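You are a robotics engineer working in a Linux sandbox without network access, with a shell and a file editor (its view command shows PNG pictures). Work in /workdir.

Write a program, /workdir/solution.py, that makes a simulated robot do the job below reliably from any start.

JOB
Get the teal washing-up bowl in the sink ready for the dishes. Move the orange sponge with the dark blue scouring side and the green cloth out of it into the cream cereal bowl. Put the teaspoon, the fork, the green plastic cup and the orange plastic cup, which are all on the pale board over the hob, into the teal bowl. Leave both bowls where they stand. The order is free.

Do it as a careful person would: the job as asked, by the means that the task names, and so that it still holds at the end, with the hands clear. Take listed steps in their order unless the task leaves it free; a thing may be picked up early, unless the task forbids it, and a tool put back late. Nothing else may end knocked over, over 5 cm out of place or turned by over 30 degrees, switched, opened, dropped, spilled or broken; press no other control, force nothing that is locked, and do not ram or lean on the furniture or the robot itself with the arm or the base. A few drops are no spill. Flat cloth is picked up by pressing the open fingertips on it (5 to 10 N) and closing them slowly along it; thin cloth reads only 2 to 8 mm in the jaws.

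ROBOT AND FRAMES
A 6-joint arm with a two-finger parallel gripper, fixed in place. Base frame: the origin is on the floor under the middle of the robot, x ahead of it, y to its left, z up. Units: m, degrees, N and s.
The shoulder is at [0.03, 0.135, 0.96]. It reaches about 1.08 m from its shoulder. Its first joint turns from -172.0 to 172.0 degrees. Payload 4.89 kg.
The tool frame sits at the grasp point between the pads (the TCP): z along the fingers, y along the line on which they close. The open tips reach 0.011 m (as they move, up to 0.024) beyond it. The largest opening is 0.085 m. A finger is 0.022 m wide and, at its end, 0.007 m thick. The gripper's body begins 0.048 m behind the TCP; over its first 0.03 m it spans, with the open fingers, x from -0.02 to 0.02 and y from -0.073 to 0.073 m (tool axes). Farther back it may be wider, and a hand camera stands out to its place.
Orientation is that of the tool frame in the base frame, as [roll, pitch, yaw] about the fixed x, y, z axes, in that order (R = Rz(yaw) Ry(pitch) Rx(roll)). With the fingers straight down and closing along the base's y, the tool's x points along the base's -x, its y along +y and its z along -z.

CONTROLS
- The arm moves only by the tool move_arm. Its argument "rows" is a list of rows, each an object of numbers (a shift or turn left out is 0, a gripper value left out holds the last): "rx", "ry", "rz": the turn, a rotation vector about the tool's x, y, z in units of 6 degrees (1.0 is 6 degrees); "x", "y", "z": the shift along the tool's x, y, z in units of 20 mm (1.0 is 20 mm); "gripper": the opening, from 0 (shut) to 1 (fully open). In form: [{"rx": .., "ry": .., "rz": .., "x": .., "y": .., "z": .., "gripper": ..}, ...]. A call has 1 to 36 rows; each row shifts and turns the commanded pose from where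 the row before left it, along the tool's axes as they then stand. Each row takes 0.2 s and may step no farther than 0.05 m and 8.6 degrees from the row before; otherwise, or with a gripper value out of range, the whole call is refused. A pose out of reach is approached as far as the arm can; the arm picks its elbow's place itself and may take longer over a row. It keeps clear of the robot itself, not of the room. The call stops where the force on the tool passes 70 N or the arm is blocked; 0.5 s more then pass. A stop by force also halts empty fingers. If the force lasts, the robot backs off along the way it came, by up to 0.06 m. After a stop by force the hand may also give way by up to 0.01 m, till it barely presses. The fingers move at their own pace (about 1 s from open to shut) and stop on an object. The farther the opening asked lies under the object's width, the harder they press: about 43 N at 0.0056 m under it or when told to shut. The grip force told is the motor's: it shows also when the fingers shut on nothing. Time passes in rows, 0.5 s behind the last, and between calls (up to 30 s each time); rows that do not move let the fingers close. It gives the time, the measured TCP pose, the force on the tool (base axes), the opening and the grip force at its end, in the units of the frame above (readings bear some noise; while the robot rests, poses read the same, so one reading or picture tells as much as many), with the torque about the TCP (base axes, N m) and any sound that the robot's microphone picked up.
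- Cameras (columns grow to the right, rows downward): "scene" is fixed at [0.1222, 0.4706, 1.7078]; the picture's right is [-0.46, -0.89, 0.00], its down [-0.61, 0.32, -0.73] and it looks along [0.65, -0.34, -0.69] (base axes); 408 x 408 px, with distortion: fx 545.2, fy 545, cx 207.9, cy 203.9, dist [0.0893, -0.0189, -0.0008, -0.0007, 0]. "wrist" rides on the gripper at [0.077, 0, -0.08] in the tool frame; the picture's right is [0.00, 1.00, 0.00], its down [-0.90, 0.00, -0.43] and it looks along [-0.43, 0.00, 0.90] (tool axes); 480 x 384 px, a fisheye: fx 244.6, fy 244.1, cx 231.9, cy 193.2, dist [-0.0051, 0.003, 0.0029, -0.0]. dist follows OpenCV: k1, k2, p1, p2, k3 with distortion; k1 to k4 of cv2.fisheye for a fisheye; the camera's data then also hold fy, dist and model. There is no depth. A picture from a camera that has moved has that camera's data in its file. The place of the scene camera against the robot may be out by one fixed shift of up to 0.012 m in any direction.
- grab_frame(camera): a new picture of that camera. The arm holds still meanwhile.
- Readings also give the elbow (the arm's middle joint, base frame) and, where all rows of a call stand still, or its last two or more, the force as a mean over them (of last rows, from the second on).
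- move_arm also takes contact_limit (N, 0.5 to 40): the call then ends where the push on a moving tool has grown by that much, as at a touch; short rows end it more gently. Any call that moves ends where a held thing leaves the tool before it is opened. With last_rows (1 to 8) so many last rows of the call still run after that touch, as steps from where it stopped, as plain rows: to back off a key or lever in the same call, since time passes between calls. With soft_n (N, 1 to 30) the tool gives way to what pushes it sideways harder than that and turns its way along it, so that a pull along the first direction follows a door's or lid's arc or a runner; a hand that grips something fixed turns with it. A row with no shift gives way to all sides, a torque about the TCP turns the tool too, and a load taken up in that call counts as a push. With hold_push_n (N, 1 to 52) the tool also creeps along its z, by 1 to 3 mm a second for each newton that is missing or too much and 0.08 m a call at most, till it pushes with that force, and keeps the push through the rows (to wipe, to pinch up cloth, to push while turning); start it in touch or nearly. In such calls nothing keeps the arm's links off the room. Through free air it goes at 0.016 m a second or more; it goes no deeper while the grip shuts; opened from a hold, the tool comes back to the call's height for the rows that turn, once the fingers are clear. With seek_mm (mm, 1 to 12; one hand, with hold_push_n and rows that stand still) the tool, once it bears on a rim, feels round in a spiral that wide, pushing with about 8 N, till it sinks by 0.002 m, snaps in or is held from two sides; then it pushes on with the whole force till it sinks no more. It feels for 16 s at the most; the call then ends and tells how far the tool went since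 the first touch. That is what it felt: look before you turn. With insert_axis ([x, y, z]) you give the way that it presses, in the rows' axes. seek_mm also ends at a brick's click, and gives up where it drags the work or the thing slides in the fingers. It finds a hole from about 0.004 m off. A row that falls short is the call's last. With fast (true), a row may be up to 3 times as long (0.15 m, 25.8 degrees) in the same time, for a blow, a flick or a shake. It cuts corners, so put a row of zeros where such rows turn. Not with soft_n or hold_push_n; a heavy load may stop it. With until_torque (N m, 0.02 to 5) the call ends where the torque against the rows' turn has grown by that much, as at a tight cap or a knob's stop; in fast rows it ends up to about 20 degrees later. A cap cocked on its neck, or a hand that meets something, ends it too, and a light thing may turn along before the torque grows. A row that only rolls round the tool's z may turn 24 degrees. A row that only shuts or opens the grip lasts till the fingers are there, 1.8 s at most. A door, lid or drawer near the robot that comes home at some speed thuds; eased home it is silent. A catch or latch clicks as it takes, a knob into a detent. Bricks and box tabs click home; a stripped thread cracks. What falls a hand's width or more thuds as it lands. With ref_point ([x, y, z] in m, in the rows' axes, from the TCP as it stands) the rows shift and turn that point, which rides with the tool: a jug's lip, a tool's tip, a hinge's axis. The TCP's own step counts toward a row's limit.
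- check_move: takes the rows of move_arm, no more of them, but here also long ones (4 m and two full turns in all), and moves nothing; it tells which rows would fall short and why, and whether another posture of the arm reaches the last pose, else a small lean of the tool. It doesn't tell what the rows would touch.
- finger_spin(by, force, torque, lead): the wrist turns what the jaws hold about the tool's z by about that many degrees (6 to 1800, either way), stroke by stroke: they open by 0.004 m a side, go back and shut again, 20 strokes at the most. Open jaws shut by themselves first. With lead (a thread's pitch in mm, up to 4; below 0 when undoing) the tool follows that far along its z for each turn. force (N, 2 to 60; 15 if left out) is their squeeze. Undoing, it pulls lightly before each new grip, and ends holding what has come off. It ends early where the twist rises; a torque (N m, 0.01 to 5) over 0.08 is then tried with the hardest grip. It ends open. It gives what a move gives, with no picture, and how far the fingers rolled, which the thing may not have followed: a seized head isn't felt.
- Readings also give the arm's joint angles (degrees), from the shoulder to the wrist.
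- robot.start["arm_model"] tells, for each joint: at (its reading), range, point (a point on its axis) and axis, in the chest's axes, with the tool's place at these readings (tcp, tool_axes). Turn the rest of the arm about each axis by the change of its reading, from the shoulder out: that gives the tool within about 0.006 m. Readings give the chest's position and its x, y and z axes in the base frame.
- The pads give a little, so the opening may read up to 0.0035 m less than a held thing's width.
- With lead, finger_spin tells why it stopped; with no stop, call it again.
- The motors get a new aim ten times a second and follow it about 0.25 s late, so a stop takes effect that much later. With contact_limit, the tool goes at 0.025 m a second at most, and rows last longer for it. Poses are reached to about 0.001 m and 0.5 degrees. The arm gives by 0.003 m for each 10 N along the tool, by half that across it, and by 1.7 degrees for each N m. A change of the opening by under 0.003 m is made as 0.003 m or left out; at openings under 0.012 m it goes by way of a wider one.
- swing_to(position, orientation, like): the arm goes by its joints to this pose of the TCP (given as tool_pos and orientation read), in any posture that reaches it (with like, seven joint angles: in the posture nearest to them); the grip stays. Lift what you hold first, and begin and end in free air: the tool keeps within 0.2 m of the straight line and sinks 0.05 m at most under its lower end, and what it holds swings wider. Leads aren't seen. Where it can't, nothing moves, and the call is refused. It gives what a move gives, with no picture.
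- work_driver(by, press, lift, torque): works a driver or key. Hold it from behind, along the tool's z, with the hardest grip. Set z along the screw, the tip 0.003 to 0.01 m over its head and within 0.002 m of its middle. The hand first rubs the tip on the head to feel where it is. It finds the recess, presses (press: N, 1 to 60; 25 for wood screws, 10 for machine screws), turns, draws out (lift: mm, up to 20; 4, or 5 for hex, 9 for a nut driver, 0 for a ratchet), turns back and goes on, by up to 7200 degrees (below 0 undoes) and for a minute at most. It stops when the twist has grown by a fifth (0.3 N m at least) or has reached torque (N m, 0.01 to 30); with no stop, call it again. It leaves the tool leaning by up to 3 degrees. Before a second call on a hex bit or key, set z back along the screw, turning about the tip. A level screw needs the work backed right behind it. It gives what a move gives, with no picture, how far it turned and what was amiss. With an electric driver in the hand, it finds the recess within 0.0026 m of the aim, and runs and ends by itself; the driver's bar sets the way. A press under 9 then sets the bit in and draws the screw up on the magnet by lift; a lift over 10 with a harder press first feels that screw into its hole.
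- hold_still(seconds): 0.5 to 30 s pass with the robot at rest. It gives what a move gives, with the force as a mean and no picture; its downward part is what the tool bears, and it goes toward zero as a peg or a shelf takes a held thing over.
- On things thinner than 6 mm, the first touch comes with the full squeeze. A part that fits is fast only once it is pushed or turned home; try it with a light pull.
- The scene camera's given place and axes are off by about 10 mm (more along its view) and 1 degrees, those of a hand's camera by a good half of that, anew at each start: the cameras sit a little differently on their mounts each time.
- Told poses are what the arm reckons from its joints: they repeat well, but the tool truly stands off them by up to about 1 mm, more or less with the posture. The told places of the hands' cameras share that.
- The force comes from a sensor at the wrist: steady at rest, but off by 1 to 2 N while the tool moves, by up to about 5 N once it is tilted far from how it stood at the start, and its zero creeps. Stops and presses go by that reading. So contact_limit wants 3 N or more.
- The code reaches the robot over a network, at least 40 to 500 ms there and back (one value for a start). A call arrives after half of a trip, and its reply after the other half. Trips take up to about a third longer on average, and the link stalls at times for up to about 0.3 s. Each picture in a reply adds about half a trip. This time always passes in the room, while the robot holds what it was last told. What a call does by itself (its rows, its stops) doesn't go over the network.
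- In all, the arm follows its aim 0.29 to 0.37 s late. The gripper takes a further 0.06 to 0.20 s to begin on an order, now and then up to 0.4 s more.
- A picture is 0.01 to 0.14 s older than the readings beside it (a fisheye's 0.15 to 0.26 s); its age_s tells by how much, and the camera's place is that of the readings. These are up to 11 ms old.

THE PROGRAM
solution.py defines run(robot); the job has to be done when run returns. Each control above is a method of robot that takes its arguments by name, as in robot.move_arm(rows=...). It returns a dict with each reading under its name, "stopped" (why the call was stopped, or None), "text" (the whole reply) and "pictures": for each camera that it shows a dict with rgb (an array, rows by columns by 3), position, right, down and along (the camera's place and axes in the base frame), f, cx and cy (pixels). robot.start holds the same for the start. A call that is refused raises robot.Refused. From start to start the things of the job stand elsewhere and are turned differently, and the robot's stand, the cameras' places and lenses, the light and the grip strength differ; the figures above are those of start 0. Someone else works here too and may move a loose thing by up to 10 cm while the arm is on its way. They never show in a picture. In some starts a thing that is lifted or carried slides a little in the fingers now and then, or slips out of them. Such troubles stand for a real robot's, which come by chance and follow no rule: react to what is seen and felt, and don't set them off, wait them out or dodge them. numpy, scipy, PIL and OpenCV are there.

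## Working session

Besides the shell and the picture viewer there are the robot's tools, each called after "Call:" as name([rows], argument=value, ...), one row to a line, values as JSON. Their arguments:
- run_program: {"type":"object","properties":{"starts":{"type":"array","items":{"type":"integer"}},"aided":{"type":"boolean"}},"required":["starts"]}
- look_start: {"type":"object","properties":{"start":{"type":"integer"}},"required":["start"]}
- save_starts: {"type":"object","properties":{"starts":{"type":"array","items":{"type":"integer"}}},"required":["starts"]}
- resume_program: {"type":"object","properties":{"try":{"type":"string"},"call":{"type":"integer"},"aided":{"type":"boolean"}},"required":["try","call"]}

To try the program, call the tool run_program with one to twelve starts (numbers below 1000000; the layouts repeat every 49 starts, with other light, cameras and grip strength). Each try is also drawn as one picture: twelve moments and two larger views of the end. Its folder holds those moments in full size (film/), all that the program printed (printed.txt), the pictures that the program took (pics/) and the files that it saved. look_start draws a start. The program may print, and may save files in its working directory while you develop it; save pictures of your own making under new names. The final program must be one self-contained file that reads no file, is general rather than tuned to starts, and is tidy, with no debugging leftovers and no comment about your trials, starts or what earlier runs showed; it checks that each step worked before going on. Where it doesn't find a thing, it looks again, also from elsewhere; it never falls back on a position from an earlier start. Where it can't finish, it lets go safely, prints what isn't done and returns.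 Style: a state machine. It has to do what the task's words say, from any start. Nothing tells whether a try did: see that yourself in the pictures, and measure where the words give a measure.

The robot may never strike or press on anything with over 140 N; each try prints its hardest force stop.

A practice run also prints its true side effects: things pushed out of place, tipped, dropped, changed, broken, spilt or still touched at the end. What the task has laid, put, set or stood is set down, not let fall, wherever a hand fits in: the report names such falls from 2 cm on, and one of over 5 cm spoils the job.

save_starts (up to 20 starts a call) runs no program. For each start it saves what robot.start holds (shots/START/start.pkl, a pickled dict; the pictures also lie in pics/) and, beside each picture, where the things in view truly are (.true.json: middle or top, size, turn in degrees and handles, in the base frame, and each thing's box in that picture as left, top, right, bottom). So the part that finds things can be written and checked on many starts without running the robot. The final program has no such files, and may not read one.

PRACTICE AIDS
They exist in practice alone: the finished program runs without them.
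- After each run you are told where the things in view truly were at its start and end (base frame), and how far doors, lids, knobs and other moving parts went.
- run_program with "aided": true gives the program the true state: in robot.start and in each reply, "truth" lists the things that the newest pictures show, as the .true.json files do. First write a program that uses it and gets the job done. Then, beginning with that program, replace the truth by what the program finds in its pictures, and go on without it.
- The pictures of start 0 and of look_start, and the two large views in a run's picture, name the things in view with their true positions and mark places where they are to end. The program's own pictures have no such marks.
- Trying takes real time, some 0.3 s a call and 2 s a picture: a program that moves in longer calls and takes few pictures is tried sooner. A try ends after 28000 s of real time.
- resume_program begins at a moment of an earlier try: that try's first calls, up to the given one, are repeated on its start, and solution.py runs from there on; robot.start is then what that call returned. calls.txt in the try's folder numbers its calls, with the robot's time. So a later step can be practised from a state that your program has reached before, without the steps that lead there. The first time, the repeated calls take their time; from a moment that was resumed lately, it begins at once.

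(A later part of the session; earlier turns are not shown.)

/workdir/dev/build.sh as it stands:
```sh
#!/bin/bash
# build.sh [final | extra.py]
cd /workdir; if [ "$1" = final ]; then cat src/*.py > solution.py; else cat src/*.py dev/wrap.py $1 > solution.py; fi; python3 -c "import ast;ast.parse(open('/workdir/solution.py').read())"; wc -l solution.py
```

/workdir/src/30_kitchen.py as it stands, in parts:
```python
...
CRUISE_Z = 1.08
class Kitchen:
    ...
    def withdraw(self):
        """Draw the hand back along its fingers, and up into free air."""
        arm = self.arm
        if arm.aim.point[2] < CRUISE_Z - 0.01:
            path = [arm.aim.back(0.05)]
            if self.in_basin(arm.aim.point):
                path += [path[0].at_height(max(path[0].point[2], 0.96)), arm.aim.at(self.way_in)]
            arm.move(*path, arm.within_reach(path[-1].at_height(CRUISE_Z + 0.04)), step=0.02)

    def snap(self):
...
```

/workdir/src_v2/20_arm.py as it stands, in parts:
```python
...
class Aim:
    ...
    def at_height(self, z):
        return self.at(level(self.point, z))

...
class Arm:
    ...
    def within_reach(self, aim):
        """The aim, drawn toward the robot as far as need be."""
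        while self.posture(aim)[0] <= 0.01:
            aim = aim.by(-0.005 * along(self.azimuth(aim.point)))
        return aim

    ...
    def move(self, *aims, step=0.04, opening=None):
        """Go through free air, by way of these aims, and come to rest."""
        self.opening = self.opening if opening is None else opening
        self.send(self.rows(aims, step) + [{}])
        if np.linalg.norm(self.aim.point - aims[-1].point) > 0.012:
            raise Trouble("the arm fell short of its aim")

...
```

```bash
cd /workdir && cat src/40_things.py
```

```text
# ------------------------------------------------------------------------------ things

def best_of(options, what):
    """The option of highest merit among (merit, option) pairs."""
    if not options:
        raise Trouble(f"no room for the hand to {what}")
    return max(options, key=lambda option: option[0])[1]


def roominess(gap):
    """Merit of a clearance: the first millimetres count most."""
    return 20 * (1 - math.exp(-gap / 0.008))


class Thing:
    """One thing to be moved. The state machine calls find, grasp, lift, place and arrived in turn.

    find tells whether the thing lies somewhere to be picked up; arrived, whether it is in its bowl.
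    """

    colours = ()
    GRIP_WIDTHS = (0.0, FULL_OPENING)
    CARRY_Z = 1.125

    def __init__(self, name, kitchen):
        self.name, self.kitchen, self.arm = name, kitchen, kitchen.arm
        self.grip_aim = self.grip_pose = None

    @property
    def pose(self):
        return self.kitchen.poses[self.name]

    def remember(self, pose):
        """Note the thing's pose, or that it is unknown; tells whether it is known."""
        self.kitchen.poses.pop(self.name, None)
        if pose:
            self.kitchen.poses[self.name] = pose
        return pose is not None

    def check_hold(self):
        low, high = self.GRIP_WIDTHS
        if not (self.arm.gripping and low < self.arm.width < high):
            raise Trouble(f"the {self.name} is not in the hand")

    def take_in_hand(self):
        """Note how the thing was gripped; from now on it moves with the hand."""
        self.check_hold()
        self.grip_aim, self.grip_pose = self.arm.aim, self.kitchen.poses.pop(self.name, None)
        self.kitchen.carried = self

    def aim_with(self, centre, angle):
        """The aim that has the held thing's middle at this point, turned by this angle."""
        reach = self.grip_aim.point - self.grip_pose.centre
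        return self.grip_aim.turned(angle).at(centre + turn(UP, angle) @ reach)

    def plan_straddle(self, spots, heading, opening, sides):
        """An aim whose fingers close across this heading on one of the spots (point, cost).

        The hand leans where reach or room call for it, with the camera on its upper side.
        """
        tree, options = self.kitchen.obstacles(self.name), []
        for (point, cost), pitch, side, flip in itertools.product(
                spots, (0, 12, -12, 24, -24, 34, -34), sides, (0, 180)):
            axes = turn(along(heading), side) @ tool_axes(heading + flip, pitch, heading)
            aim = Aim.of(point, axes)
            if axes[2, 0] > -0.1 and self.arm.reaches(aim, aim.back(0.08)):
                path = [aim.back(distance) for distance in (0.013, 0.05, 0.09)]
                gap = clearance(tree, path, opening)
                if gap > 0:
                    options.append((roominess(gap) - cost - abs(pitch) / 6 - abs(side) / 3, aim))
        return best_of(options, f"take the {self.name}")

    def carry(self, home, plan, hover):
        """Carry the thing to a bowl and look for that bowl anew. Gives the aim to put it down at.

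        plan gives that aim for the bowl's place, and hover the aim to look from.
        """
        kitchen, arm = self.kitchen, self.arm
        for _ in range(3):
            before = kitchen.poses[home].centre
            aim = plan(before)
            arm.travel(arm.within_reach(hover(aim)), self.CARRY_Z, step=0.03)
            self.check_hold()
            kitchen.follow(home, [kitchen.snap()])
            if apart(before, kitchen.poses[home].centre) < 0.015:
                return aim.by(kitchen.poses[home].centre - before)
        raise Trouble(f"the bowl for the {self.name} is not found in one place")

    def release(self, opening):
        self.arm.grip(opening)
        self.kitchen.carried = None

    def put_back(self):
        """Set the thing down where it was taken from."""
        self.arm.travel(self.arm.within_reach(self.grip_aim.by(UP * 0.06)), self.CARRY_Z)
        self.arm.feel(self.grip_aim.by(UP * -0.01))
        self.release(min(self.arm.width + 0.025, FULL_OPENING))


class Soft(Thing):
    """The cloth and the sponge share the cereal bowl: the cloth to the left, the sponge beside it."""

    LEFT = 90

    def areas_at_bowl(self):
        """The area of the thing's colour that shows within the bowl's rim, and just around it."""
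        view = self.kitchen.look_at_bowl()
        spots = plan_grid(level(self.kitchen.bowl, BOWL_RIM_Z), 0.12, 0.12, 0.002)
        areas = view.sample(view.mask(self.colours), view.project(spots)) * 0.002 ** 2
        inside = apart(spots, self.kitchen.bowl) < 0.088
        return areas[inside].sum(), areas[~inside].sum()


class Cloth(Soft):
    colours = ("lime",)
    GRIP_WIDTHS = (0.001, 0.04)
    CARRY_Z = 1.18
    OPENING = 0.06

    def __init__(self, name, kitchen):
        super().__init__(name, kitchen)
        self.spot = None

    def patches(self, views, middle, half):
        """Patches of cloth around this place, as points a little over what they lie on."""
        spots = block(middle, half, (0.0,), 0.005)
        spots[..., 2] = self.kitchen.ground(spots) + 0.015
        return colour_blobs(views, self.colours, spots)

    def seek(self, views, middle, half):
        """Choose a spot to pinch: near the cloth's middle, but not over a bowl's wall."""
        patch = next(iter(self.patches(views, middle, half)), ())
        if len(patch) < 120 or apart(patch.mean(0), self.kitchen.bowl) < 0.05:
            return False
        spots = patch[(abs(apart(patch, self.kitchen.basin) - 0.11) > 0.055)
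                      & (abs(apart(patch, self.kitchen.bowl) - 0.06) > 0.04)]
        if not len(spots):
            raise Trouble("the cloth hangs where it cannot be pressed")
        self.spot = spots[apart(spots, patch.mean(0)).argmin()]
        return True

    def find(self):
        kitchen = self.kitchen
        return (self.seek([kitchen.look_at_basin()], kitchen.basin, 0.2)
                or self.seek(kitchen.look_at_board(), kitchen.board.centre, 0.3))

    def plan_grasp(self):
        point = self.spot + UP * 0.015
        tree, out, options = self.kitchen.obstacles(), self.arm.azimuth(point), []
        for facing, lean in itertools.product((20, -35, 45, -60, 90, 150, -150), (8, 16)):
            aim = Aim(point, out + facing - 180, lean, out)
            path = [aim.by(UP * rise) for rise in (0, 0.05, 0.1, 0.15)]
            if self.arm.reaches(*path):
                gap = clearance(tree, path, self.OPENING)
                options.append((roominess(gap) - abs(facing - 20) / 15 - lean / 4, aim))
        return best_of(options, "take the cloth")

    def grasp(self):
        """Press the open fingertips on the cloth and close them slowly along it."""
        arm, aim = self.arm, self.plan_grasp()
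        arm.travel(aim.by([-0.03, 0, 0.2]), CRUISE_Z, opening=self.OPENING)
        arm.move(aim.by(UP * 0.06))
        if not arm.feel(aim.by(UP * -0.035), 4):
            raise Trouble("the fingers met nothing where the cloth lay")
        arm.grip(*[self.OPENING] * 3, hold_push_n=7)
        arm.grip(*np.linspace(self.OPENING - 0.005, 0, 12), hold_push_n=7)
        arm.grip(0, 0)

    def lift(self):
        aim = self.grip_aim
        self.arm.move(aim.by(UP * 0.1), aim.by([-0.04, 0, 0.2]), step=0.02)

    def place(self):
        """Lower the cloth with a twist, so that it coils up inside the bowl."""
        arm, spin = self.arm, self.arm.azimuth(self.kitchen.bowl) - 160
        aim = self.carry("bowl", lambda bowl: Aim(level(bowl, 1.05), spin),
                         lambda aim: aim.by(0.09 * along(spin)).at_height(self.CARRY_Z))
        above = Aim(level(aim.point, self.CARRY_Z - 0.02), spin, 10, spin + 160)
        arm.move(arm.within_reach(above), step=0.02)
        low = aim.turned(60).by(0.016 * along(self.LEFT)).at_height(BOWL_RIM_Z + 0.005)
        arm.move(aim.by(0.01 * along(self.LEFT)), low, step=0.008)
        arm.feel(low.at_height(0.94), 6)
        self.release(0.026)
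        arm.move(low.at_height(1.07), step=0.02)

    def arrived(self):
        inside, around = self.areas_at_bowl()
        return inside > 0.0005 and around < inside / 3


class Sponge(Soft):
    colours = SHAPES["sponge"].colours
    GRIP_WIDTHS = (0.004, FULL_OPENING)
    LET_GO_OPENING = 0.036
    ATTITUDES = [turn(UP, heading) @ turn([1, 0, 0], tilt)
                 for tilt, span in ((0, 90), (30, 360), (55, 360), (75, 360), (90, 180))
                 for heading in range(0, span, 15)]

    def seek(self, views, middle, half, floor):
        spots = block(middle, half, np.arange(floor, floor + 0.12, 0.008), 0.008)
        pose = find_tilted(views, SHAPES["sponge"], spots, self.ATTITUDES, 0.55)
        cup = self.kitchen.poses.get("orange cup")
        return self.remember(None if pose and cup and apart(pose.centre, cup.centre) < 0.035 else pose)

    def look_in_basin(self):
        kitchen = self.kitchen
        views = [kitchen.look_from(Aim(kitchen.way_in + shift, spin, 10, 0))
                 for shift, spin in (([-0.01, 0, 0], 75), ([0, -0.01, 0], 15))]
        return self.seek(views, kitchen.basin, 0.11, BASIN_FLOOR_Z)

    def find(self):
        kitchen = self.kitchen
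        return self.look_in_basin() or (
            self.seek(kitchen.look_at_board(), kitchen.board.centre, 0.3, 0.9)
            and apart(self.pose.centre, kitchen.bowl) > 0.055)

    def stance(self):
        """The middle of the top edge, the heading it leans toward, and by how much."""
        normal = self.pose.axes[:, 2] * math.copysign(1, self.pose.axes[2, 2])
        top = self.pose.centre + SPONGE_HALF[1] * unit(UP - normal * normal[2])
        return top, heading_of(-normal), math.degrees(math.asin(normal[2]))

    def plan_edge(self, point, heading, opening):
        """An aim at this point whose fingers close along the heading."""
        tree, options = self.kitchen.obstacles("sponge"), []
        for spin, lean, flip in itertools.product((90, -90), (0, 8, 16, 24), (0, 180)):
            aim = Aim(point, heading + spin, lean, heading + spin + flip)
            if self.arm.reaches(aim, aim.back(0.1)):
                gap = clearance(tree, [aim, aim.back(0.05), aim.back(0.1)], opening)
                options.append((roominess(gap) - abs(lean - 8) / 3 - abs(wrap(aim.spin)) / 60, aim))
        return best_of(options, "take the sponge")

    def approach(self, aim, opening):
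        self.arm.move(aim.at(self.kitchen.way_in), aim.back(0.08), aim.by(UP * 0.025), opening=opening)

    def stand_up(self, top, heading, tilt):
        """Draw the top edge off the wall, so that a finger fits behind it."""
        arm, aim = self.arm, self.plan_edge(top + UP * 0.021 + 0.002 * along(heading), heading, 0.0)
        self.approach(aim, 0.0)
        arm.feel(aim.by(UP * -0.003))
        pull = 2 * SPONGE_HALF[1] * math.sin(math.radians(tilt)) + 0.004
        arm.move(arm.aim.by(-pull * along(heading)), step=0.005)
        arm.move(arm.aim.by(UP * 0.02), step=0.004)
        arm.move(arm.aim.back(0.08))

    def grasp(self):
        for _ in range(3):
            top, heading, tilt = self.stance()
            if tilt > 40:
                raise Trouble("the sponge lies flat")
            if self.kitchen.ground(top + 0.033 * along(heading)) < top[2] - 0.02 or tilt < 6:
                break
            self.stand_up(top, heading, tilt)
            if not self.look_in_basin():
                raise Trouble("the sponge is no longer in sight")
        aim = self.plan_edge(top - UP * 0.003, heading, 0.05)
        self.approach(aim.by(UP * 0.01), 0.05)
        self.arm.feel(aim, 4)
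        self.arm.grip(0.025)
        self.arm.grip(0.01)

    def lift(self):
        self.arm.move(self.grip_aim.by(UP * 0.03), self.grip_aim.at(self.kitchen.way_in), step=0.02)

    def plan_lay(self, bowl):
        """An aim that slants the sponge in along the bowl's wall, beside the cloth."""
        tree, options = self.kitchen.obstacles("bowl"), []
        for off, spin in itertools.product(range(-90, 91, 15), (-90, 90)):
            toward = self.LEFT + off
            aim = Aim(level(bowl, 1.0) - 0.042 * along(toward), toward + spin, 15, toward)
            path = [aim.back(-0.018), aim.back(0.05), aim.by(UP * 0.11)]
            if self.arm.reaches(*path):
                gap = clearance(tree, path, self.LET_GO_OPENING)
                options.append((roominess(gap - 0.01) - abs(off) / 10 - abs(wrap(aim.spin)) / 30, aim))
        return best_of(options, "lay the sponge down")

    def place(self):
        arm = self.arm
        aim = self.carry("bowl", self.plan_lay, lambda aim: aim.by(UP * 0.11))
        arm.move(aim.back(0.05), step=0.02)
        arm.feel(aim.back(-0.018), 6)
        self.kitchen.carried = None
        arm.move(arm.aim.by(0.008 * along(aim.toward)), step=0.003, opening=self.LET_GO_OPENING)
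        arm.move(arm.aim.back(0.05), step=0.01)

    def arrived(self):
        return self.areas_at_bowl()[0] > 0.002


class Cutlery(Thing):
    GRIP_WIDTHS = (0.002, 0.02)
    OPENING = 0.024
    # How high over the washing-up bowl's floor each piece rests; the fork spans wall to wall.
    RESTS_AT = {"teaspoon": 0.007, "fork": 0.04}

    def find(self):
        if self.name not in self.kitchen.poses:
            self.kitchen.poses.update(self.kitchen.cutlery_on_board(self.kitchen.look_at_board()))
        return self.name in self.kitchen.poses

    def plan_grasp(self):
        """An aim at the arch of the handle, where the fingers get farthest under it."""
        spots = [(self.pose.apply(np.array([offset, 0, 0.002])), 150 * abs(offset - 0.005))
                 for offset in (0.005, 0.015, -0.015, -0.035)]
        return self.plan_straddle(spots, heading_of(self.pose.axes[:, 0]), self.OPENING,
                                  (0, 8, -8, 15, -15))

    def approach(self):
        """Bring the fingers close over the piece, watching it on the way. Gives the aim."""
        kitchen, arm = self.kitchen, self.arm
        for _ in range(4):
            before = self.pose
            view = kitchen.look_from(self.plan_grasp().back(0.1).at_height(1.05))
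            if not self.remember(kitchen.cutlery_on_board([view]).get(self.name)):
                raise Trouble(f"the {self.name} is no longer where it was")
            if apart(before.centre, self.pose.centre) < 0.025:
                break
        aim = self.plan_grasp()
        arm.travel(aim.back(0.085), arm.aim.point[2], opening=self.OPENING)
        arm.move(aim.back(0.04))
        plan, odd, seen = kitchen.board_clutter([kitchen.snap()])
        if plan.faintest(self.name, self.pose, odd, seen) < 0.27:
            raise Trouble(f"the {self.name} is no longer under the fingers")
        return aim

    def grasp(self):
        arm, aim = self.arm, self.approach()
        touched = arm.feel(aim.back(0.006))
        tips = arm.aim.pose.apply(np.vstack(hand_parts(self.OPENING)))[:, 2].min()
        if not touched or tips > BOARD_Z + 0.006:
            raise Trouble(f"the fingers did not reach the board beside the {self.name}")
        sideways = abs(aim.pose.axes[2, 1])
        arm.move(arm.aim.by(UP * (0.002 - sideways * self.OPENING / 2)), step=0.003)
        arm.grip(0.0)

    def lift(self):
        self.arm.move(self.grip_aim.by(UP * 0.02), self.grip_aim.back(0.08), step=0.015)

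    def plan_lay(self, basin):
        """An aim that lays the piece across the middle of the bowl, leaving both sides for the cups."""
        laid = [self.kitchen.poses[name] for name in CUTLERY if self.kitchen.put_away(name)]
        line = heading_of(laid[0].axes[:, 0]) if laid else 100
        centre = level(basin, BASIN_FLOOR_Z + self.RESTS_AT[self.name])
        tree, options = self.kitchen.obstacles(*CUTLERY), []
        for heading in range(-180, 180, 5):
            aim = self.aim_with(centre, heading - heading_of(self.grip_pose.axes[:, 0]))
            path = [aim.by(UP * rise) for rise in (0, 0.04, 0.08, 0.12)]
            if self.arm.reaches(*path):
                askew = abs(wrap(2 * (heading - line))) / 2
                merit = roominess(clearance(tree, path, self.OPENING) + 0.008) - askew / 2
                options.append((merit - 2 * (wrap(aim.spin) > 0), aim))
        return best_of(options, f"lay the {self.name} down")

    def place(self):
        arm = self.arm
        aim = self.carry("basin", self.plan_lay, lambda aim: aim.by([-0.03, 0, 0]).at_height(1.02))
        arm.move(aim.by(UP * 0.1), aim.by(UP * 0.04), step=0.025)
        arm.feel(aim.at_height(BASIN_FLOOR_Z + 0.018))
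        self.check_hold()
        self.release(self.OPENING)
        arm.move(aim.by(UP * 0.1), aim.at(self.kitchen.way_in), step=0.025)

    def arrived(self):
        kitchen = self.kitchen
        view = kitchen.look_at_basin()
        plan = PlanMap(level(kitchen.basin, BASIN_FLOOR_Z + self.RESTS_AT[self.name]), 0.125)
        steel, seen = plan.steel(view, apart(plan.points, kitchen.basin) < 0.12)
        found = plan.find_cutlery({self.name: None}, steel, seen,
                                  0.32 - 0.05 * sum(map(kitchen.put_away, CUPS)))
        return self.remember(found.get(self.name))


class Cup(Thing):
    GRIP_WIDTHS = (0.055, 0.08)
    GRIP_POINT = np.array([0, 0, 0.028])
    LYING = [turn(UP, heading) @ turn([0, 1, 0], 84) for heading in range(0, 360, 20)]

    @property
    def colours(self):
        return SHAPES[self.name].colours

    @property
    def standing(self):
        return self.pose.axes[2, 2] > 0.7

    def seek(self, views, middle, half, floor):
        """Look for the cup standing on this floor, and failing that, lying on it."""
        shape = SHAPES[self.name]
        spots = plan_grid(level(middle, floor + CUP_HEIGHT / 2), half, half, 0.01)
        lying = block(middle, half, (floor + 0.032,), 0.006)
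        return self.remember(find_upright(views, shape, spots, 0.55)
                             or find_tilted(views, shape, lying, self.LYING, 0.55))

    def find(self):
        kitchen = self.kitchen
        return (self.name in kitchen.poses
                or self.seek(kitchen.look_at_board(), kitchen.board.centre, 0.22, BOARD_Z))

    @staticmethod
    def hover(aim):
        """Back along the fingers, till their tips are just over the rims of standing cups."""
        return aim.back(0.055).at_height(BOARD_Z + CUP_HEIGHT + 0.03)

    def plan_grasp(self):
        """An aim at the cup just under its rim."""
        point = self.pose.apply(self.GRIP_POINT)
        if not self.standing:
            return self.plan_straddle([(level(point, BOARD_Z + 0.033), 0)],
                                      heading_of(self.pose.axes[:, 2]), FULL_OPENING, (0, 12, -12))
        tree, out, options = self.kitchen.obstacles(self.name), self.arm.azimuth(point), []
        for side, lean in itertools.product((8, 20, 35, 55, 75, -30, -50, -70), range(20, 51, 5)):
            aim = Aim(point, out + side - 180, lean, out + side)
            path = [aim, aim.back(0.04), self.hover(aim), aim.by([-0.02, 0, 0.04])]
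            if self.arm.reaches(*path):
                gap = clearance(tree, path, FULL_OPENING)
                options.append((roominess(gap) - abs(lean - 25) / 3 - abs(side) / 20, aim))
        return best_of(options, f"take the {self.name}")

    def grasp(self):
        arm = self.arm
        for _ in range(4):
            before = self.pose
            view = self.kitchen.look_from(self.hover(self.plan_grasp()))
            if not self.seek([view], before.centre, 0.12, BOARD_Z):
                raise Trouble(f"the {self.name} is no longer where it was")
            if apart(before.centre, self.pose.centre) < 0.008:
                break
        aim = self.plan_grasp()
        arm.move(self.hover(aim), aim.back(0.05), step=0.02)
        if arm.feel(aim, 4):
            raise Trouble(f"the fingers touched something on their way to the {self.name}")
        arm.grip(0.07)
        arm.grip(0.066)

    def lift(self):
        self.arm.move(self.grip_aim.by(UP * 0.01), self.grip_aim.by([-0.02, 0, 0.04]), step=0.015)

    def plan_stand(self, basin):
        """An aim that sets the cup on the bowl's floor, clear of what is there; far side first."""
        kitchen, options = self.kitchen, []
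        tree, contents = kitchen.obstacles(), kitchen.obstacles("basin")
        radii, heights = np.linspace(*CUP_WALL, 11).T
        for side in range(-172, 180, 20):
            angle = self.arm.azimuth(basin) + side - self.grip_aim.spin + 180
            axes = turn(UP, angle) @ self.grip_pose.axes
            hull, spine = SHAPES[self.name].hull @ axes.T, np.outer(heights, axes[:, 2])
            for heading, radius in itertools.product(range(0, 360, 15), (0.042, 0.049)):
                centre = level(basin) + radius * along(heading)
                centre[2] = (kitchen.ground(centre + hull) - hull[:, 2]).max()
                room = (contents.query(centre + spine)[0] - radii).min()
                aim = self.aim_with(centre, angle)
                path = [aim, aim.by(UP * 0.05), aim.by(UP * 0.11), aim.back(0.05)]
                if room > -0.02 and self.arm.reaches(aim, path[2]):
                    merit = 2 * roominess(room) + roominess(clearance(tree, path, FULL_OPENING) + 0.008)
                    options.append((merit + 6 * along(heading)[0] - abs(side) / 20 - 500 * centre[2], aim))
        return best_of(options, f"set the {self.name} down")

    def place(self):
        arm = self.arm
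        aim = self.carry("basin", self.plan_stand,
                         lambda aim: aim.at(self.kitchen.way_in + [-0.03, 0.01, 0.05]))
        arm.move(aim.by(UP * 0.11), aim.by(UP * 0.05), step=0.02)
        arm.feel(aim.by(UP * -0.015))
        self.check_hold()
        self.release(FULL_OPENING)
        arm.move(arm.aim.back(0.05), arm.aim.back(0.06).by(UP * 0.07), step=0.015)

    def arrived(self):
        view = self.kitchen.look_at_basin()
        return self.seek([view], self.kitchen.basin, 0.08, BASIN_FLOOR_Z)
```

```bash
cd /workdir && cat src/10_view.py src/12_fit.py src/14_cutlery.py src/16_soft.py
```

```text
# ------------------------------------------------------------------------------ vision

# Hue range (degrees), least saturation and least brightness of each colour, after white balance.
# Cream reaches into green, since the cloth tints the bowl that it lies in.
COLOURS = {
    "teal": (170, 201, 0.45, 0.05),
    "blue": (201, 250, 0.30, 0.05),
    "lime": (75, 113, 0.22, 0.1),
    "green": (108, 155, 0.25, 0.05),
    "orange": (8, 36, 0.48, 0.05),
    "cream": (39, 113, 0.09, 0.05),
}


class Camera:
    """What is learnt about one camera: how it sits on its mount, and its colour cast."""

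    def __init__(self):
        self.mount = np.zeros(6)
        self.gain = np.ones(3)


class View:
    """One picture, with its geometry and its colour masks."""

    def __init__(self, picture, camera, tool=None, opening=FULL_OPENING, held=()):
        self.picture, self.camera = picture, camera
        self.tool, self.opening, self.held = tool, opening, held
        u, _, vt = np.linalg.svd(np.array([picture["right"], picture["down"], picture["along"]]))
        self.axes = (u @ vt).T
        self.focal = np.array([picture["f"], picture.get("fy", picture["f"])])
        self.middle = np.array([picture["cx"], picture["cy"]])
        self.dist = list(picture.get("dist", [])) + [0.0] * 5
        self.fisheye = picture.get("model") == "fisheye"
        self.masks = {}

    def pose(self, mount=None):
        mount = self.camera.mount if mount is None else mount
        return Pose(self.picture["position"] + self.axes @ mount[:3],
                    self.axes @ Rotation.from_rotvec(mount[3:]).as_matrix())

    def project(self, points, mount=None):
        c, k = self.pose(mount).local(points), self.dist
        r = np.hypot(c[..., 0], c[..., 1]) + 1e-12
        if self.fisheye:
            t = np.arctan2(r, c[..., 2])
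            scale = t * (1 + k[0] * t**2 + k[1] * t**4 + k[2] * t**6 + k[3] * t**8)
        else:
            t = np.minimum(r / np.maximum(c[..., 2], 1e-6), 1.2)
            scale = t * (1 + k[0] * t**2 + k[1] * t**4 + k[4] * t**6)
        return self.middle + self.focal * c[..., :2] * (scale / r)[..., None]

    def rays(self, pixels):
        """Directions of sight; the lens's slight distortion is left out."""
        q = (np.asarray(pixels, float) - self.middle) / self.focal
        r = np.linalg.norm(q, axis=-1, keepdims=True) + 1e-12
        t = r if self.fisheye else np.arctan(r)
        return np.concatenate([q / r * np.sin(t), np.cos(t)], -1) @ self.pose().axes.T

    def on_level(self, pixels, z):
        """Where the lines of sight through these pixels meet the height z."""
        eye, d = self.pose().centre, self.rays(pixels)
        return eye + d * (z - eye[2]) / np.minimum(d[..., 2:], -1e-3)

    @staticmethod
    def sample(image, pixels):
        flat = pixels.reshape(-1, pixels.shape[-2], 2).astype(np.float32)
        values = cv2.remap(image, flat[..., 0], flat[..., 1], cv2.INTER_LINEAR)
        return values.reshape(pixels.shape[:-1] + image.shape[2:])

    def silhouette(self, points):
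        image = np.zeros(self.picture["rgb"].shape[:2], np.uint8)
        cv2.fillConvexPoly(image, cv2.convexHull(self.project(points).round().astype(np.int32)), 1)
        return image

    @cached_property
    def clear(self):
        """1 where the room shows; 0 on the hand, on what it holds and outside the lens."""
        rows, columns = np.indices(self.picture["rgb"].shape[:2])
        hidden = np.hypot(columns - self.middle[0], rows - self.middle[1]) > 1.02 * self.focal[0]
        hidden = hidden.astype(np.uint8)
        if self.held:
            hidden |= self.coloured(self.held).astype(np.uint8)
        if self.tool is not None:
            for part in hand_parts(self.opening):
                hidden |= self.silhouette(self.tool.apply(part))
        return 1 - cv2.dilate(hidden, np.ones((9, 9))).astype(np.float32)

    @cached_property
    def rgb(self):
        raw = self.picture["rgb"].astype(np.float32) / 255
        return cv2.GaussianBlur(raw, (0, 0), 0.7) * self.camera.gain.astype(np.float32)

    def coloured(self, colours):
        """1 where the picture has one of these colours; glare pales them and shifts their hue."""
        hue, saturation, value = cv2.split(cv2.cvtColor(self.rgb, cv2.COLOR_RGB2HSV))
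        glare = self.picture["rgb"].max(2) >= 248
        hit = glare & (saturation < 0.2) & ("cream" in colours)
        for low, high, palest, darkest in (COLOURS[c] for c in colours):
            hit |= ((hue >= low) & (hue < high + 12 * glare) & (value > darkest)
                    & (saturation > palest * (1 - 0.3 * glare)))
        hit = cv2.medianBlur(hit.astype(np.float32), 3)
        if len(colours) > 1:
            hit = cv2.morphologyEx(hit, cv2.MORPH_CLOSE, np.ones((7, 7)))
        return ndimage.binary_fill_holes(hit).astype(np.float32)

    def mask(self, colours):
        if colours not in self.masks:
            self.masks[colours] = self.coloured(colours) * self.clear
        return self.masks[colours]


def tip_reach(opening):
    """How far the fingertips stand beyond the TCP."""
    return 0.024 - 0.013 * (opening / FULL_OPENING) ** 2


def hand_parts(opening):
    """The gripper as convex point sets in the tool frame."""
    half, tip = opening / 2, tip_reach(opening)
    parts = [corners((-0.03, 0.03), (-0.036, 0.036), (-0.066, -0.1))]
    for side in (np.array([1, 1, 1]), np.array([1, -1, 1])):
        pad = corners((-0.011, 0.011), (half, half + 0.008), (tip, tip - 0.04))
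        joint = corners((-0.018, 0.018), (half - 0.004, half + 0.026), (tip - 0.042, tip - 0.055))
        root = corners((-0.02, 0.02), (0.0, half / 2 + 0.055), (-0.085,))
        parts += [pad * side, np.vstack([joint, root]) * side]
    return parts


@dataclass
class Shape:
    """A convex thing: its colours, its hull, and test points on it and just beside it."""
    colours: tuple
    hull: np.ndarray
    inner: np.ndarray
    beside: np.ndarray = None


CUP_HEIGHT = 0.1
CUP_WALL = [(0.026, -0.05), (0.037, 0.05)]
CUP_POINTS = (rings(CUP_WALL), rings([(0.022, -0.04), (0.027, 0.0), (0.032, 0.045)], 8),
              rings([(0.046, 0.05)], 12))
SPONGE_HALF = np.array([0.04, 0.041, 0.011])

SHAPES = {
    "basin": Shape(("teal",), rings([(0.132, 0.869)]),
                   rings([(0.12, 0.868)], 24), rings([(0.155, 0.875)], 24)),
    "bowl": Shape(("cream",), rings([(0.075, 0.978), (0.06, 0.94), (0.035, 0.913)]),
                  rings([(0.066, 0.975), (0.045, 0.96)], 16), rings([(0.09, 0.98)], 24)),
    "green cup": Shape(("green",), *CUP_POINTS),
    "orange cup": Shape(("orange",), *CUP_POINTS),
    "sponge": Shape(("orange", "blue"), corners(*[(-h, h) for h in SPONGE_HALF]),
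                    0.9 * SPONGE_HALF * corners(*[np.linspace(-1, 1, n) for n in (6, 6, 2)])),
}
IN_PLAN, IN_SPACE = (0, 1), (0, 1, 2, 3, 4, 5)


def plan_grid(middle, half_x, half_y, step):
    return middle + corners(np.arange(-half_x, half_x + 1e-6, step),
                            np.arange(-half_y, half_y + 1e-6, step), (0.0,))


def likely_spots(views, shape, spots, count=3):
    """The few spots, well apart, at which the upright shape covers most of its colour."""
    score = np.zeros(len(spots))
    for view in views:
        mask = view.mask(shape.colours)
        score += view.sample(mask, view.project(spots[:, None] + shape.inner)).mean(1)
        if shape.beside is not None:
            score -= view.sample(mask, view.project(spots[:, None] + shape.beside)).mean(1)
    best = []
    while len(best) < count and score.max() > 0.2:
        best.append(spots[score.argmax()])
        score[np.linalg.norm(spots - best[-1], axis=1) < 0.04] = 0
    return best


def outline(view, shape, pose, count=64):
    """Evenly spaced points of the shape's outline (own frame), with their picture normals."""
    pixels = view.project(pose.apply(shape.hull))
    a = cv2.convexHull(pixels.astype(np.float32), returnPoints=False)[:, 0]
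    b = np.roll(a, -1)
    sides = pixels[b] - pixels[a]
    lengths = np.linalg.norm(sides, axis=1) + 1e-9
    ends = np.cumsum(lengths)
    s = (np.arange(count) + 0.5) * ends[-1] / count
    i = np.searchsorted(ends, s)
    part = ((ends[i] - s) / lengths[i])[:, None]
    points = shape.hull[a[i]] * part + shape.hull[b[i]] * (1 - part)
    return points, unit(sides[i, ::-1] * [1, -1])


def trace(view, shape, pose, reach):
    """Seek the thing's edge within reach pixels of its expected outline.

    Gives the outline points with an edge, their normals, the edges, and how many are in sight.
    """
    points, normals = outline(view, shape, pose)
    pixels = view.project(pose.apply(points))
    offsets = np.arange(-reach - 4, reach + 4.1, 0.5)
    lines = pixels[:, None] + normals[:, None] * offsets[:, None]
    clear = ndimage.minimum_filter1d(view.sample(view.clear, lines), 13, axis=1) > 0.99
    step = ndimage.correlate1d(view.sample(view.mask(shape.colours), lines),
                               np.r_[np.ones(7), 0, -np.ones(7)] / 7, axis=1)
    slope = np.linalg.norm(np.gradient(view.sample(view.rgb, lines), axis=1), axis=2)
    merit = (step > 0.45) * clear * (abs(offsets) <= reach) * slope / (1 + (offsets / reach) ** 2)
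    weight = slope ** 2 * (abs(offsets - offsets[merit.argmax(1), None]) <= 2) + 1e-12
    edges = pixels + normals * ((weight @ offsets) / weight.sum(1))[:, None]
    found = merit.max(1) > 0
    return points[found], normals[found], edges[found], clear[:, len(offsets) // 2].sum()


def shifted(pose, free, values):
    change = np.zeros(6)
    change[list(free)] = values
    return Pose(pose.centre + change[:3], Rotation.from_rotvec(change[3:]).as_matrix() @ pose.axes)


def misfit(view, pose, traced, mount=None):
    points, normals, edges, _ = traced
    return ((view.project(pose.apply(points), mount) - edges) * normals).sum(1)


def fit(views, shape, pose, free=IN_PLAN, reaches=(16, 10, 6, 3)):
    """Draw the shape's outline onto the edges. Gives the pose and the share that matches."""
    scale = np.array([0.01] * 3 + [0.25] * 3)[list(free)]
    for reach in reaches:
        traces = [trace(view, shape, pose, reach) for view in views]

        def residuals(x):
            moved = shifted(pose, free, x * scale)
            return np.concatenate([x] + [misfit(v, moved, t) for v, t in zip(views, traces)])

        x = least_squares(residuals, np.zeros(len(free)), loss="cauchy", f_scale=reach / 3,
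                          max_nfev=12).x
        pose = shifted(pose, free, x * scale)
    matched = sum((abs(misfit(v, pose, t)) < 2).sum() for v, t in zip(views, traces))
    return pose, matched / max(sum(t[3] for t in traces), 28)


def find_upright(views, shape, spots, least=0.45):
    """The pose of a thing standing at one of these spots, or None."""
    fits = [fit(views, shape, upright(spot)) for spot in likely_spots(views, shape, spots)]
    pose, share = max(fits, key=lambda f: f[1], default=(None, 0))
    return pose if share >= least else None


def calibrate(views, things):
    """Set the camera's mount so that the standing things agree in all views."""
    camera, spread = views[0].camera, np.array([0.004] * 3 + [0.008] * 3)
    names = list(things)
    for reach in (12, 6, 3, 3):
        traces = [(k, view, trace(view, SHAPES[name], things[name], reach))
                  for k, name in enumerate(names) for view in views]

        def poses(x):
            return [shifted(things[name], IN_PLAN, 0.01 * x[6 + 2 * k:8 + 2 * k])
                    for k, name in enumerate(names)]

        def residuals(x):
            moved = poses(x)
            return np.concatenate([x] + [misfit(view, moved[k], traced, x[:6] * spread)
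                                         for k, view, traced in traces])

        x = least_squares(residuals, np.r_[camera.mount / spread, np.zeros(2 * len(names))],
                          loss="cauchy", f_scale=reach / 3, max_nfev=15).x
        camera.mount = x[:6] * spread
        things.update(zip(names, poses(x)))


# Outlines of the cutlery: (distance from the middle toward the head, half width).
CUTLERY = {
    "fork": [(-0.0975, 0.005), (-0.085, 0.006), (-0.02, 0.0045), (0.025, 0.004), (0.04, 0.011),
             (0.055, 0.0125), (0.0975, 0.011)],
    "teaspoon": [(-0.07, 0.004), (-0.06, 0.0055), (-0.01, 0.003), (0.022, 0.003), (0.032, 0.011),
                 (0.046, 0.0145), (0.062, 0.011), (0.07, 0.003)],
}
CUTLERY_RISE = 0.007
CELL = 0.0015


class PlanMap:
    """A square patch of a level surface, as an image: rows run along x and columns along y."""

    def __init__(self, middle, half):
        self.size = 2 * int(half / CELL) + 1
        self.origin = middle - CELL * (self.size // 2) * np.array([1, 1, 0])
        rows, columns = np.indices((self.size, self.size))
        self.points = self.origin + CELL * np.stack([rows, columns, 0 * rows], -1)

    def clutter(self, views, surface, covers):
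        """How unlike the plain surface each cell looks (0 to 1), and how well it is seen.

        surface marks the cells of the plain surface; covers are point sets that hide it.
        """
        total, weights = 0.0, 1e-6
        for view in views:
            pixels = view.project(self.points)
            hidden = cv2.morphologyEx(view.mask(("green", "lime", "orange")), cv2.MORPH_OPEN,
                                      np.ones((13, 13)))
            for points in covers:
                hidden = np.maximum(hidden, view.silhouette(points))
            seen = view.clear * (1 - cv2.dilate(hidden, np.ones((7, 7))))
            known = ((view.sample(seen, pixels) > 0.99) & surface).astype(np.float32)
            shade = np.log(view.sample(view.rgb, pixels).mean(2) + 0.03)
            around = cv2.GaussianBlur(shade * known, (0, 0), 12)
            around /= cv2.GaussianBlur(known, (0, 0), 12) + 1e-9
            filled = np.clip(np.where(known > 0, shade, around) * 70 + 245, 0, 255).astype(np.uint8)
            plain = (cv2.medianBlur(filled, 41) - 245.0) / 70
            grain = np.hypot(*np.gradient(cv2.GaussianBlur(shade, (0, 0), 0.7)))
            odd = np.clip(abs(shade - plain) / 0.2, 0, 1) + np.clip(grain / 0.05, 0, 1)
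            weight = known * unit(view.pose().centre - self.points)[..., 2].clip(0) ** 6
            total, weights = total + weight * odd / 2, weights + weight
        return (total / weights).astype(np.float32), (weights > 0.01).astype(np.float32)

    def steel(self, view, surface):
        """Like clutter, for the washing-up bowl: there steel shows as a lack of teal."""
        pixels = view.project(self.points)
        cups = cv2.morphologyEx(view.mask(("green", "lime", "orange")), cv2.MORPH_OPEN,
                                np.ones((9, 9)))
        seen = view.sample(view.clear * (1 - cv2.dilate(cups, np.ones((7, 7)))), pixels) > 0.99
        rgb = view.sample(view.rgb, pixels)
        redness = rgb[..., 0] / (rgb[..., 1] + 0.02)
        return np.clip((redness - 0.3) / 0.3, 0, 1), (seen & surface).astype(np.float32)

    @staticmethod
    def stencil(name, heading):
        """The piece's outline at this heading, filled, in the middle of a small image."""
        half = np.array(CUTLERY[name])
        edge = np.vstack([half, half[::-1] * [1, -1]]) @ turn(UP, heading)[:2, :2].T
        image = np.zeros((151, 151), np.uint8)
        cv2.fillPoly(image, [((edge[:, ::-1] / CELL + 75) * 16).round().astype(np.int32)], 255,
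                     cv2.LINE_AA, 4)
        return image.astype(np.float32) / 255

    def best_match(self, name, evidence, headings, allowed):
        """The pose at which the piece has most evidence on it and least beside it."""
        best = (-np.inf, None)
        for heading in headings:
            body = self.stencil(name, heading)
            margin = cv2.dilate(body, np.ones((13, 13))) - cv2.dilate(body, np.ones((5, 5)))
            score = cv2.filter2D(evidence, -1, body / body.sum() - 0.4 * margin / margin.sum(),
                                 borderType=cv2.BORDER_CONSTANT)
            cell = np.unravel_index(np.where(allowed, score, -np.inf).argmax(), score.shape)
            if score[cell] > best[0]:
                best = (score[cell], upright(self.points[cell], heading))
        return best

    def find(self, name, odd, seen):
        """The piece's score and pose. Unseen cells count little in the search, more in the fit."""
        score, rough = self.best_match(name, (odd - 0.35) * seen, np.arange(0, 360, 8), seen > 0)
        near = np.linalg.norm(self.points - rough.centre, axis=-1) < 0.03
        headings = heading_of(rough.axes[:, 0]) + np.arange(-5, 6)
        return score, self.best_match(name, (odd - 0.65) * seen, headings, near)[1]

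    def faintest(self, name, pose, odd, seen):
        """The least clutter on any stretch of the piece that is seen; low if it has gone."""
        x, y, _ = np.moveaxis(pose.local(self.points), -1, 0)
        stretches = [odd[(abs(x - middle) < 0.008) & (abs(y) < 0.006) & (seen > 0)]
                     for middle in np.linspace(-1, 1, 7) * (CUTLERY[name][-1][0] - 0.02)]
        return min((cells.mean() for cells in stretches if len(cells) > 50), default=1.0)

    def beside(self, name, pose):
        """True on the cells that this piece leaves free."""
        local = abs(pose.local(self.points))
        return (local[..., 0] > CUTLERY[name][-1][0] + 0.004) | (local[..., 1] > 0.016)

    def find_cutlery(self, pieces, odd, seen, least):
        """Poses of the pieces, which are given with their last poses or None.

        Each may claim its clutter first. The best deal wins, and one that stayed counts for more.
        """
        deals = []
        for order in itertools.permutations(pieces):
            left, deal, worth = seen, {}, 0.0
            for name in order:
                score, pose = self.find(name, odd, left)
                if score >= least:
                    deal[name] = pose
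                    stayed = pieces[name] is not None and apart(pieces[name].centre, pose.centre) < 0.015
                    worth += score * self.stencil(name, 0).sum() * (1.6 if stayed else 1)
                    left = left * self.beside(name, pose)
            deals.append((worth, deal))
        return max(deals, key=lambda d: d[0])[1]


def block(middle, half, heights, step):
    """A block of spots around a place, indexed by x, y and height."""
    axis = np.arange(-half, half + 1e-6, step)
    return level(middle) + corners(axis, axis, heights).reshape(len(axis), len(axis), -1, 3)


def colour_blobs(views, colours, spots):
    """Clusters of the spots that have the colour in every view that sees them, largest first."""
    seen = np.zeros(spots.shape[:-1])
    hits = np.zeros(spots.shape[:-1])
    for view in views:
        pixels = view.project(spots.reshape(len(spots), -1, 3))
        clear = view.sample(view.clear, pixels).reshape(seen.shape) > 0.99
        seen += clear
        hits += clear & (view.sample(view.mask(colours), pixels).reshape(seen.shape) > 0.5)
    labels, _ = ndimage.label((hits == seen) & (hits >= min(2, len(views))))
    sizes = np.bincount(labels.ravel())[1:]
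    return [spots[labels == k + 1] for k in np.argsort(-sizes) if sizes[k] >= 20]


def find_tilted(views, shape, spots, attitudes, least):
    """The pose of a thing in this block of spots, near one of these attitudes, or None."""

    def cover(pose):
        return sum(view.sample(view.mask(shape.colours), view.project(pose.apply(shape.inner)))
                   .mean() for view in views)

    fits = []
    for blob in colour_blobs(views, shape.colours, spots)[:3]:
        seeds = sorted((Pose(blob.mean(0), axes) for axes in attitudes), key=cover)[-5:]
        fits += [fit(views, shape, seed, IN_SPACE) for seed in seeds]
    pose, share = max(fits, key=lambda f: f[1], default=(None, 0))
    return pose if share >= least else None
```

```bash
cd /workdir && ls runs | tail -12; cat dev/wrap.py; cat dev/x4.py; cat dev/lg.sh; dev/lg.sh 027_start27 'RECOVER: the arm' 25 12
```

```text
025_start26
025_start32
025_start63
025_start89
026_start27
026_start28
026_start29
026_start30
027_start12
027_start25
027_start27
027_start30


# ---- development wrapper
import pickle, time, traceback, os, builtins
NAMES = {'scouring sponge': 'sponge', 'cereal bowl': 'bowl', 'microfibre cloth': 'cloth', 'teaspoon': 'spoon', 'washing-up bowl': 'basin', 'fork': 'fork', 'plastic cup': 'cup'}
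def instrument(robot):
    log = open('log.txt', 'w'); n = [0]; calls = [0]; last = {}; box = {}
    def say(*a):
        builtins.print(*a, file=log); log.flush()
    globals()['say'] = say
    globals()['print'] = lambda *a: (say('#', *a), builtins.print(str(a[0])[:70]) if isinstance(a[0], str) and (a[0].split(':')[0].isupper() or a[0].startswith(('Not done', 'The job'))) else None)
    def moved(t):
        seen = last.setdefault(t['name'], [])
        if any(np.linalg.norm(np.array(t['centre']) - c) < 0.004 for c in (seen if 'cup' in t['name'] else seen[-1:])): return False
        seen.append(np.array(t['centre'])); return True
    class Proxy:
        def __getattr__(self, name):
            f = getattr(robot, name)
            if name in ('start', 'Refused'): return f
            def call(**kw):
                r = f(**kw); calls[0] += 1; job = box['job']; k = job.kitchen
                if name != 'grab_frame':
                    say(calls[0], name, len(kw.get('rows', [])), {k: v for k, v in kw.items() if k != 'rows'}, 't', r['t'], r['tool_pos'], 'F', r['ft_force'], 'w', r['width'], r['grasp_force'], (r['stopped'] or '')[:70], [l for l in r['text'].split('\n') if 'sound' in l.lower() or 'heard' in l.lower()] or '')
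                else:
                    n[0] += 1; cam = kw['camera']; d = dict(r['pictures'][cam])
                    d.update(tp=k.arm.aim.point, tR=k.arm.aim.pose.axes, width=k.arm.width, truth=r.get('truth'), mount=k.camera.mount, gain=k.camera.gain, held=k.carried.colours if k.carried else (), sink=k.sink, poses={n: (p.centre, p.axes) for n, p in k.poses.items()})
                    pickle.dump(d, open(f'f{n[0]:02d}_{cam}.pkl', 'wb')); box['truth'] = r.get('truth')
                    say(calls[0], 'picture', n[0], cam, *[f"| {NAMES[t['name']]} {t['centre']} {t.get('yaw', '')} {t.get('tilt', '')}" for t in (r.get('truth') or []) if t['name'] in NAMES and moved(t)])
                return r
            return call
    job = box['job'] = Job(Proxy()); job.box = box
    old = Thing.take_in_hand
    def take(self):
        a = self.arm.aim; p = self.kitchen.poses.get(self.name)
        say('# grip', self.name, a.point.round(4), round(a.spin), round(a.lean), round(a.toward), 'pose', p and (p.centre.round(4), round(heading_of(p.axes[:, 0])))); old(self)
    Thing.take_in_hand = take
    return job
def experiment(job): job.run()
def run(robot):
    job = instrument(robot); say('# cwd', os.getcwd())
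    try: experiment(job)
    except Exception: builtins.print(traceback.format_exc()[-900:]); say(traceback.format_exc())


def experiment(job):
    V = int(os.getcwd().split('start')[-1]) % 4
    say('# variant', V)
    T = {t.name: t for t in job.things}
    job.things = [[T['green cup']], [T['orange cup']], [T['cloth'], T['sponge']], [T['cloth'], T['sponge']]][V]
    if V < 2:   # the basin is not emptied here, so stop before placing
        pass
    victim = job.things[-1]
    first = [True]
    old = victim.lift
    def lift():
        old()
        if first[0]:
            first[0] = False
            arm = job.arm
            if V < 2:
                a = arm.aim
                b = replace(a, lean=a.lean - 62).at(job.kitchen.board.centre + [(0.03, -0.02)[V], 0.05, 0.075])
                arm.move(a.at_height(1.1), b.at_height(1.1), b.at_height(1.02), step=0.02); arm.feel(b.at_height(.95))
            else:
                a = arm.aim; b = Aim(level(job.kitchen.basin, .865) - .025 * along(a.spin + 90), a.spin, 33, a.spin + 90)
                arm.move(b.by(UP * .08), b, step=.02)
            arm.grip(FULL_OPENING if V < 2 else .055); arm.move(arm.aim.back(.06), arm.aim.back(.06).by(UP * .05)); arm.grip(0.0)
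    victim.lift = lift
    if V < 2:
        def clear():
            pass
        job.things = [T['cloth'], T['sponge']] + job.things
    else:
        def grasp():
            s, arm, k = victim, job.arm, job.kitchen
            top, heading, tilt = s.stance()
            say('# tilt', tilt, s.pose.centre)
            if tilt < 40: return Sponge.grasp(s)
            for opening, force, shut in (((0.04, 10, 0.015), (0.06, 18, 0.03), (0.05, 28, 0.01)) if V == 2 else ((0.025, 15, 0.0), (0.07, 10, 0.03), (0.045, 20, 0.0))):
                aim = Aim(s.pose.centre + UP * 0.03, heading_of(s.pose.axes[:, 0]) % 90 - 45 + 0, 0, 0)
                aim = replace(aim, spin=(heading_of(s.pose.axes[:, 0]) + 45) % 90 - 45)
                s.approach(aim, opening)
                arm.feel(aim.by(UP * -0.03), 4)
                arm.grip(*[opening] * 6, hold_push_n=force)
                arm.grip(*np.linspace(opening - 0.004, shut, 10), hold_push_n=force)
                arm.grip(shut, shut)
                arm.move(arm.aim.by(UP * 0.04), step=0.01)
                k.snap()
                say('#T', [t for t in job.box['truth'] if 'sponge' in t['name']])
                arm.grip(0.06)
                arm.move(aim.at(k.way_in))
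                s.look_in_basin()
            raise SystemError('end')
        victim.grasp = grasp
    job.run()
#!/bin/bash
# lg.sh run pattern before after
grep -B${3:-6} -A${4:-4} -E "$2" /workdir/runs/$1/log.txt | sed 's/move_arm //; s/np.float64//g; s/array//g; s/stopped in row/@/; s/the force on the tool.*/TOUCH/; s/the held thing left.*/LEFT/; s/ {} / /; s/contact_limit/cl/' | cut -c1-190
# Moving the sponge.
32 36 t 77.4 [0.8259, -0.1595, 1.0008] F [-0.6, 0.6, -0.5] w 0.0853 0.0  
33 1 t 78.5 [0.8257, -0.1594, 1.0009] F [-0.8, 0.2, -0.5] w 0.0853 0.1  
34 picture 11 wrist
35 14 t 82.5 [0.8348, -0.169, 0.9995] F [0.2, 0.3, -0.9] w 0.0853 0.0  
36 picture 12 wrist
# tilt 20.730560149892476 [ 0.89172093 -0.22991893  0.82218961]
37 8 t 85.6 [0.8976, -0.246, 0.9068] F [-0.3, 0.4, -0.9] w 0.0 22.9  
38 6 {'cl': 3.0} t 87.7 [0.8977, -0.245, 0.8789] F [0.4, -0.6, 1.2] w 0.0 23.1  
39 8 t 90.2 [0.8858, -0.215, 0.8795] F [0.3, 0.6, 1.8] w 0.0 23.2  
40 7 t 92.4 [0.8856, -0.2144, 0.8983] F [0.3, 0.2, -0.8] w 0.0 22.6  
41 4 t 94.1 [0.8758, -0.2186, 0.9778] F [-0.2, 0.3, -0.3] w 0.0 23.3  
42 15 t 98.1 [0.8242, -0.1601, 0.9997] F [-0.1, -0.2, -0.4] w 0.0848 0.0  
43 picture 13 wrist | sponge [0.89, -0.216, 0.82]  
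44 15 t 102.3 [0.8351, -0.1697, 0.9998] F [0.5, 0.2, 0.1] w 0.0848 0.1  
45 picture 14 wrist
46 8 t 105.3 [0.8879, -0.2182, 0.8949] F [-0.8, -0.2, -1.2] w 0.05 0.1  
47 8 {'cl': 4} t 107.8 [0.8884, -0.2185, 0.8594] F [-0.1, -1.2, -0.9] w 0.05 0.0  
48 1 t 109.3 [0.8884, -0.2185, 0.8596] F [0.0, -1.3, -0.1] w 0.0256 2.6  
49 1 t 111.0 [0.8883, -0.2186, 0.8591] F [0.3, -0.7, 0.7] w 0.0124 13.5  
# grip sponge [ 0.8883 -0.2186  0.8591] 23 8 23 pose (([ 0.8874, -0.217 ,  0.8215]), 22)
50 10 t 113.8 [0.8355, -0.1587, 0.9999] F [-0.2, -0.1, -0.7] w 0.0124 12.7  
51 10 t 115.7 [0.8642, -0.1774, 0.9556] F [-0.5, -0.9, -0.6] w 0.0124 12.9  
# LIFT: the arm fell short of its aim
52 15 t 116.8 [0.8636, -0.1801, 0.9619] F [-0.1, -0.3, -0.8] w 0.0124 12.3  
# RECOVER: the arm fell short of its aim
53 16 t 120.9 [0.8883, -0.2184, 0.9195] F [-0.3, -0.2, -0.6] w 0.0124 12.3  
54 15 {'cl': 3.0} t 124.9 [0.8878, -0.2197, 0.8563] F [-0.8, -0.5, 1.8] w 0.0124 12.8 @ 15: TOUCH
55 1 t 126.4 [0.8878, -0.2196, 0.8552] F [-0.9, -0.5, -0.7] w 0.0376 0.1  
56 19 t 131.1 [0.8339, -0.1603, 1.1203] F [0.7, -0.3, -0.9] w 0.0376 0.1  
# Moving the sponge.
57 13 t 135.3 [0.8249, -0.1592, 0.9993] F [-0.1, -0.2, -0.8] w 0.0853 0.1  
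58 picture 15 wrist
59 15 t 139.6 [0.8351, -0.1693, 1.0004] F [-0.2, -0.6, 0.1] w 0.0853 0.1  
60 picture 16 wrist
# tilt 2.5540391506249938 [ 0.88747749 -0.21783834  0.82059994]
61 8 t 142.7 [0.8876, -0.2199, 0.8937] F [-0.3, 0.0, -0.3] w 0.0504 0.1  
62 8 {'cl': 4} t 145.2 [0.8885, -0.2187, 0.8586] F [-0.6, 0.0, -0.7] w 0.0504 0.1  
```

```bash
cd /workdir && python3 - <<'E'
import re
p='src/30_kitchen.py'
s=open(p).read()
old="""            arm.move(*path, arm.within_reach(path[-1].at_height(CRUISE_Z + 0.04)), step=0.02)
"""
new="""            path.append(path[-1].at_height(CRUISE_Z + 0.04))
            arm.move(*map(arm.within_reach, path), step=0.02)
"""
assert old in s
open(p,'w').write(s.replace(old,new))
E
dev/build.sh; awk 'length>100' src/*.py | wc -l; awk 'length>105' src/*.py; python3 -m pyflakes --version; python3 -m pylint --version
```

```text
1524 solution.py
10
                    options.append((merit + 6 * along(heading)[0] - abs(side) / 20 - 500 * centre[2], aim))
python3.13: No module named pyflakes
python3.13: No module named pylint
```

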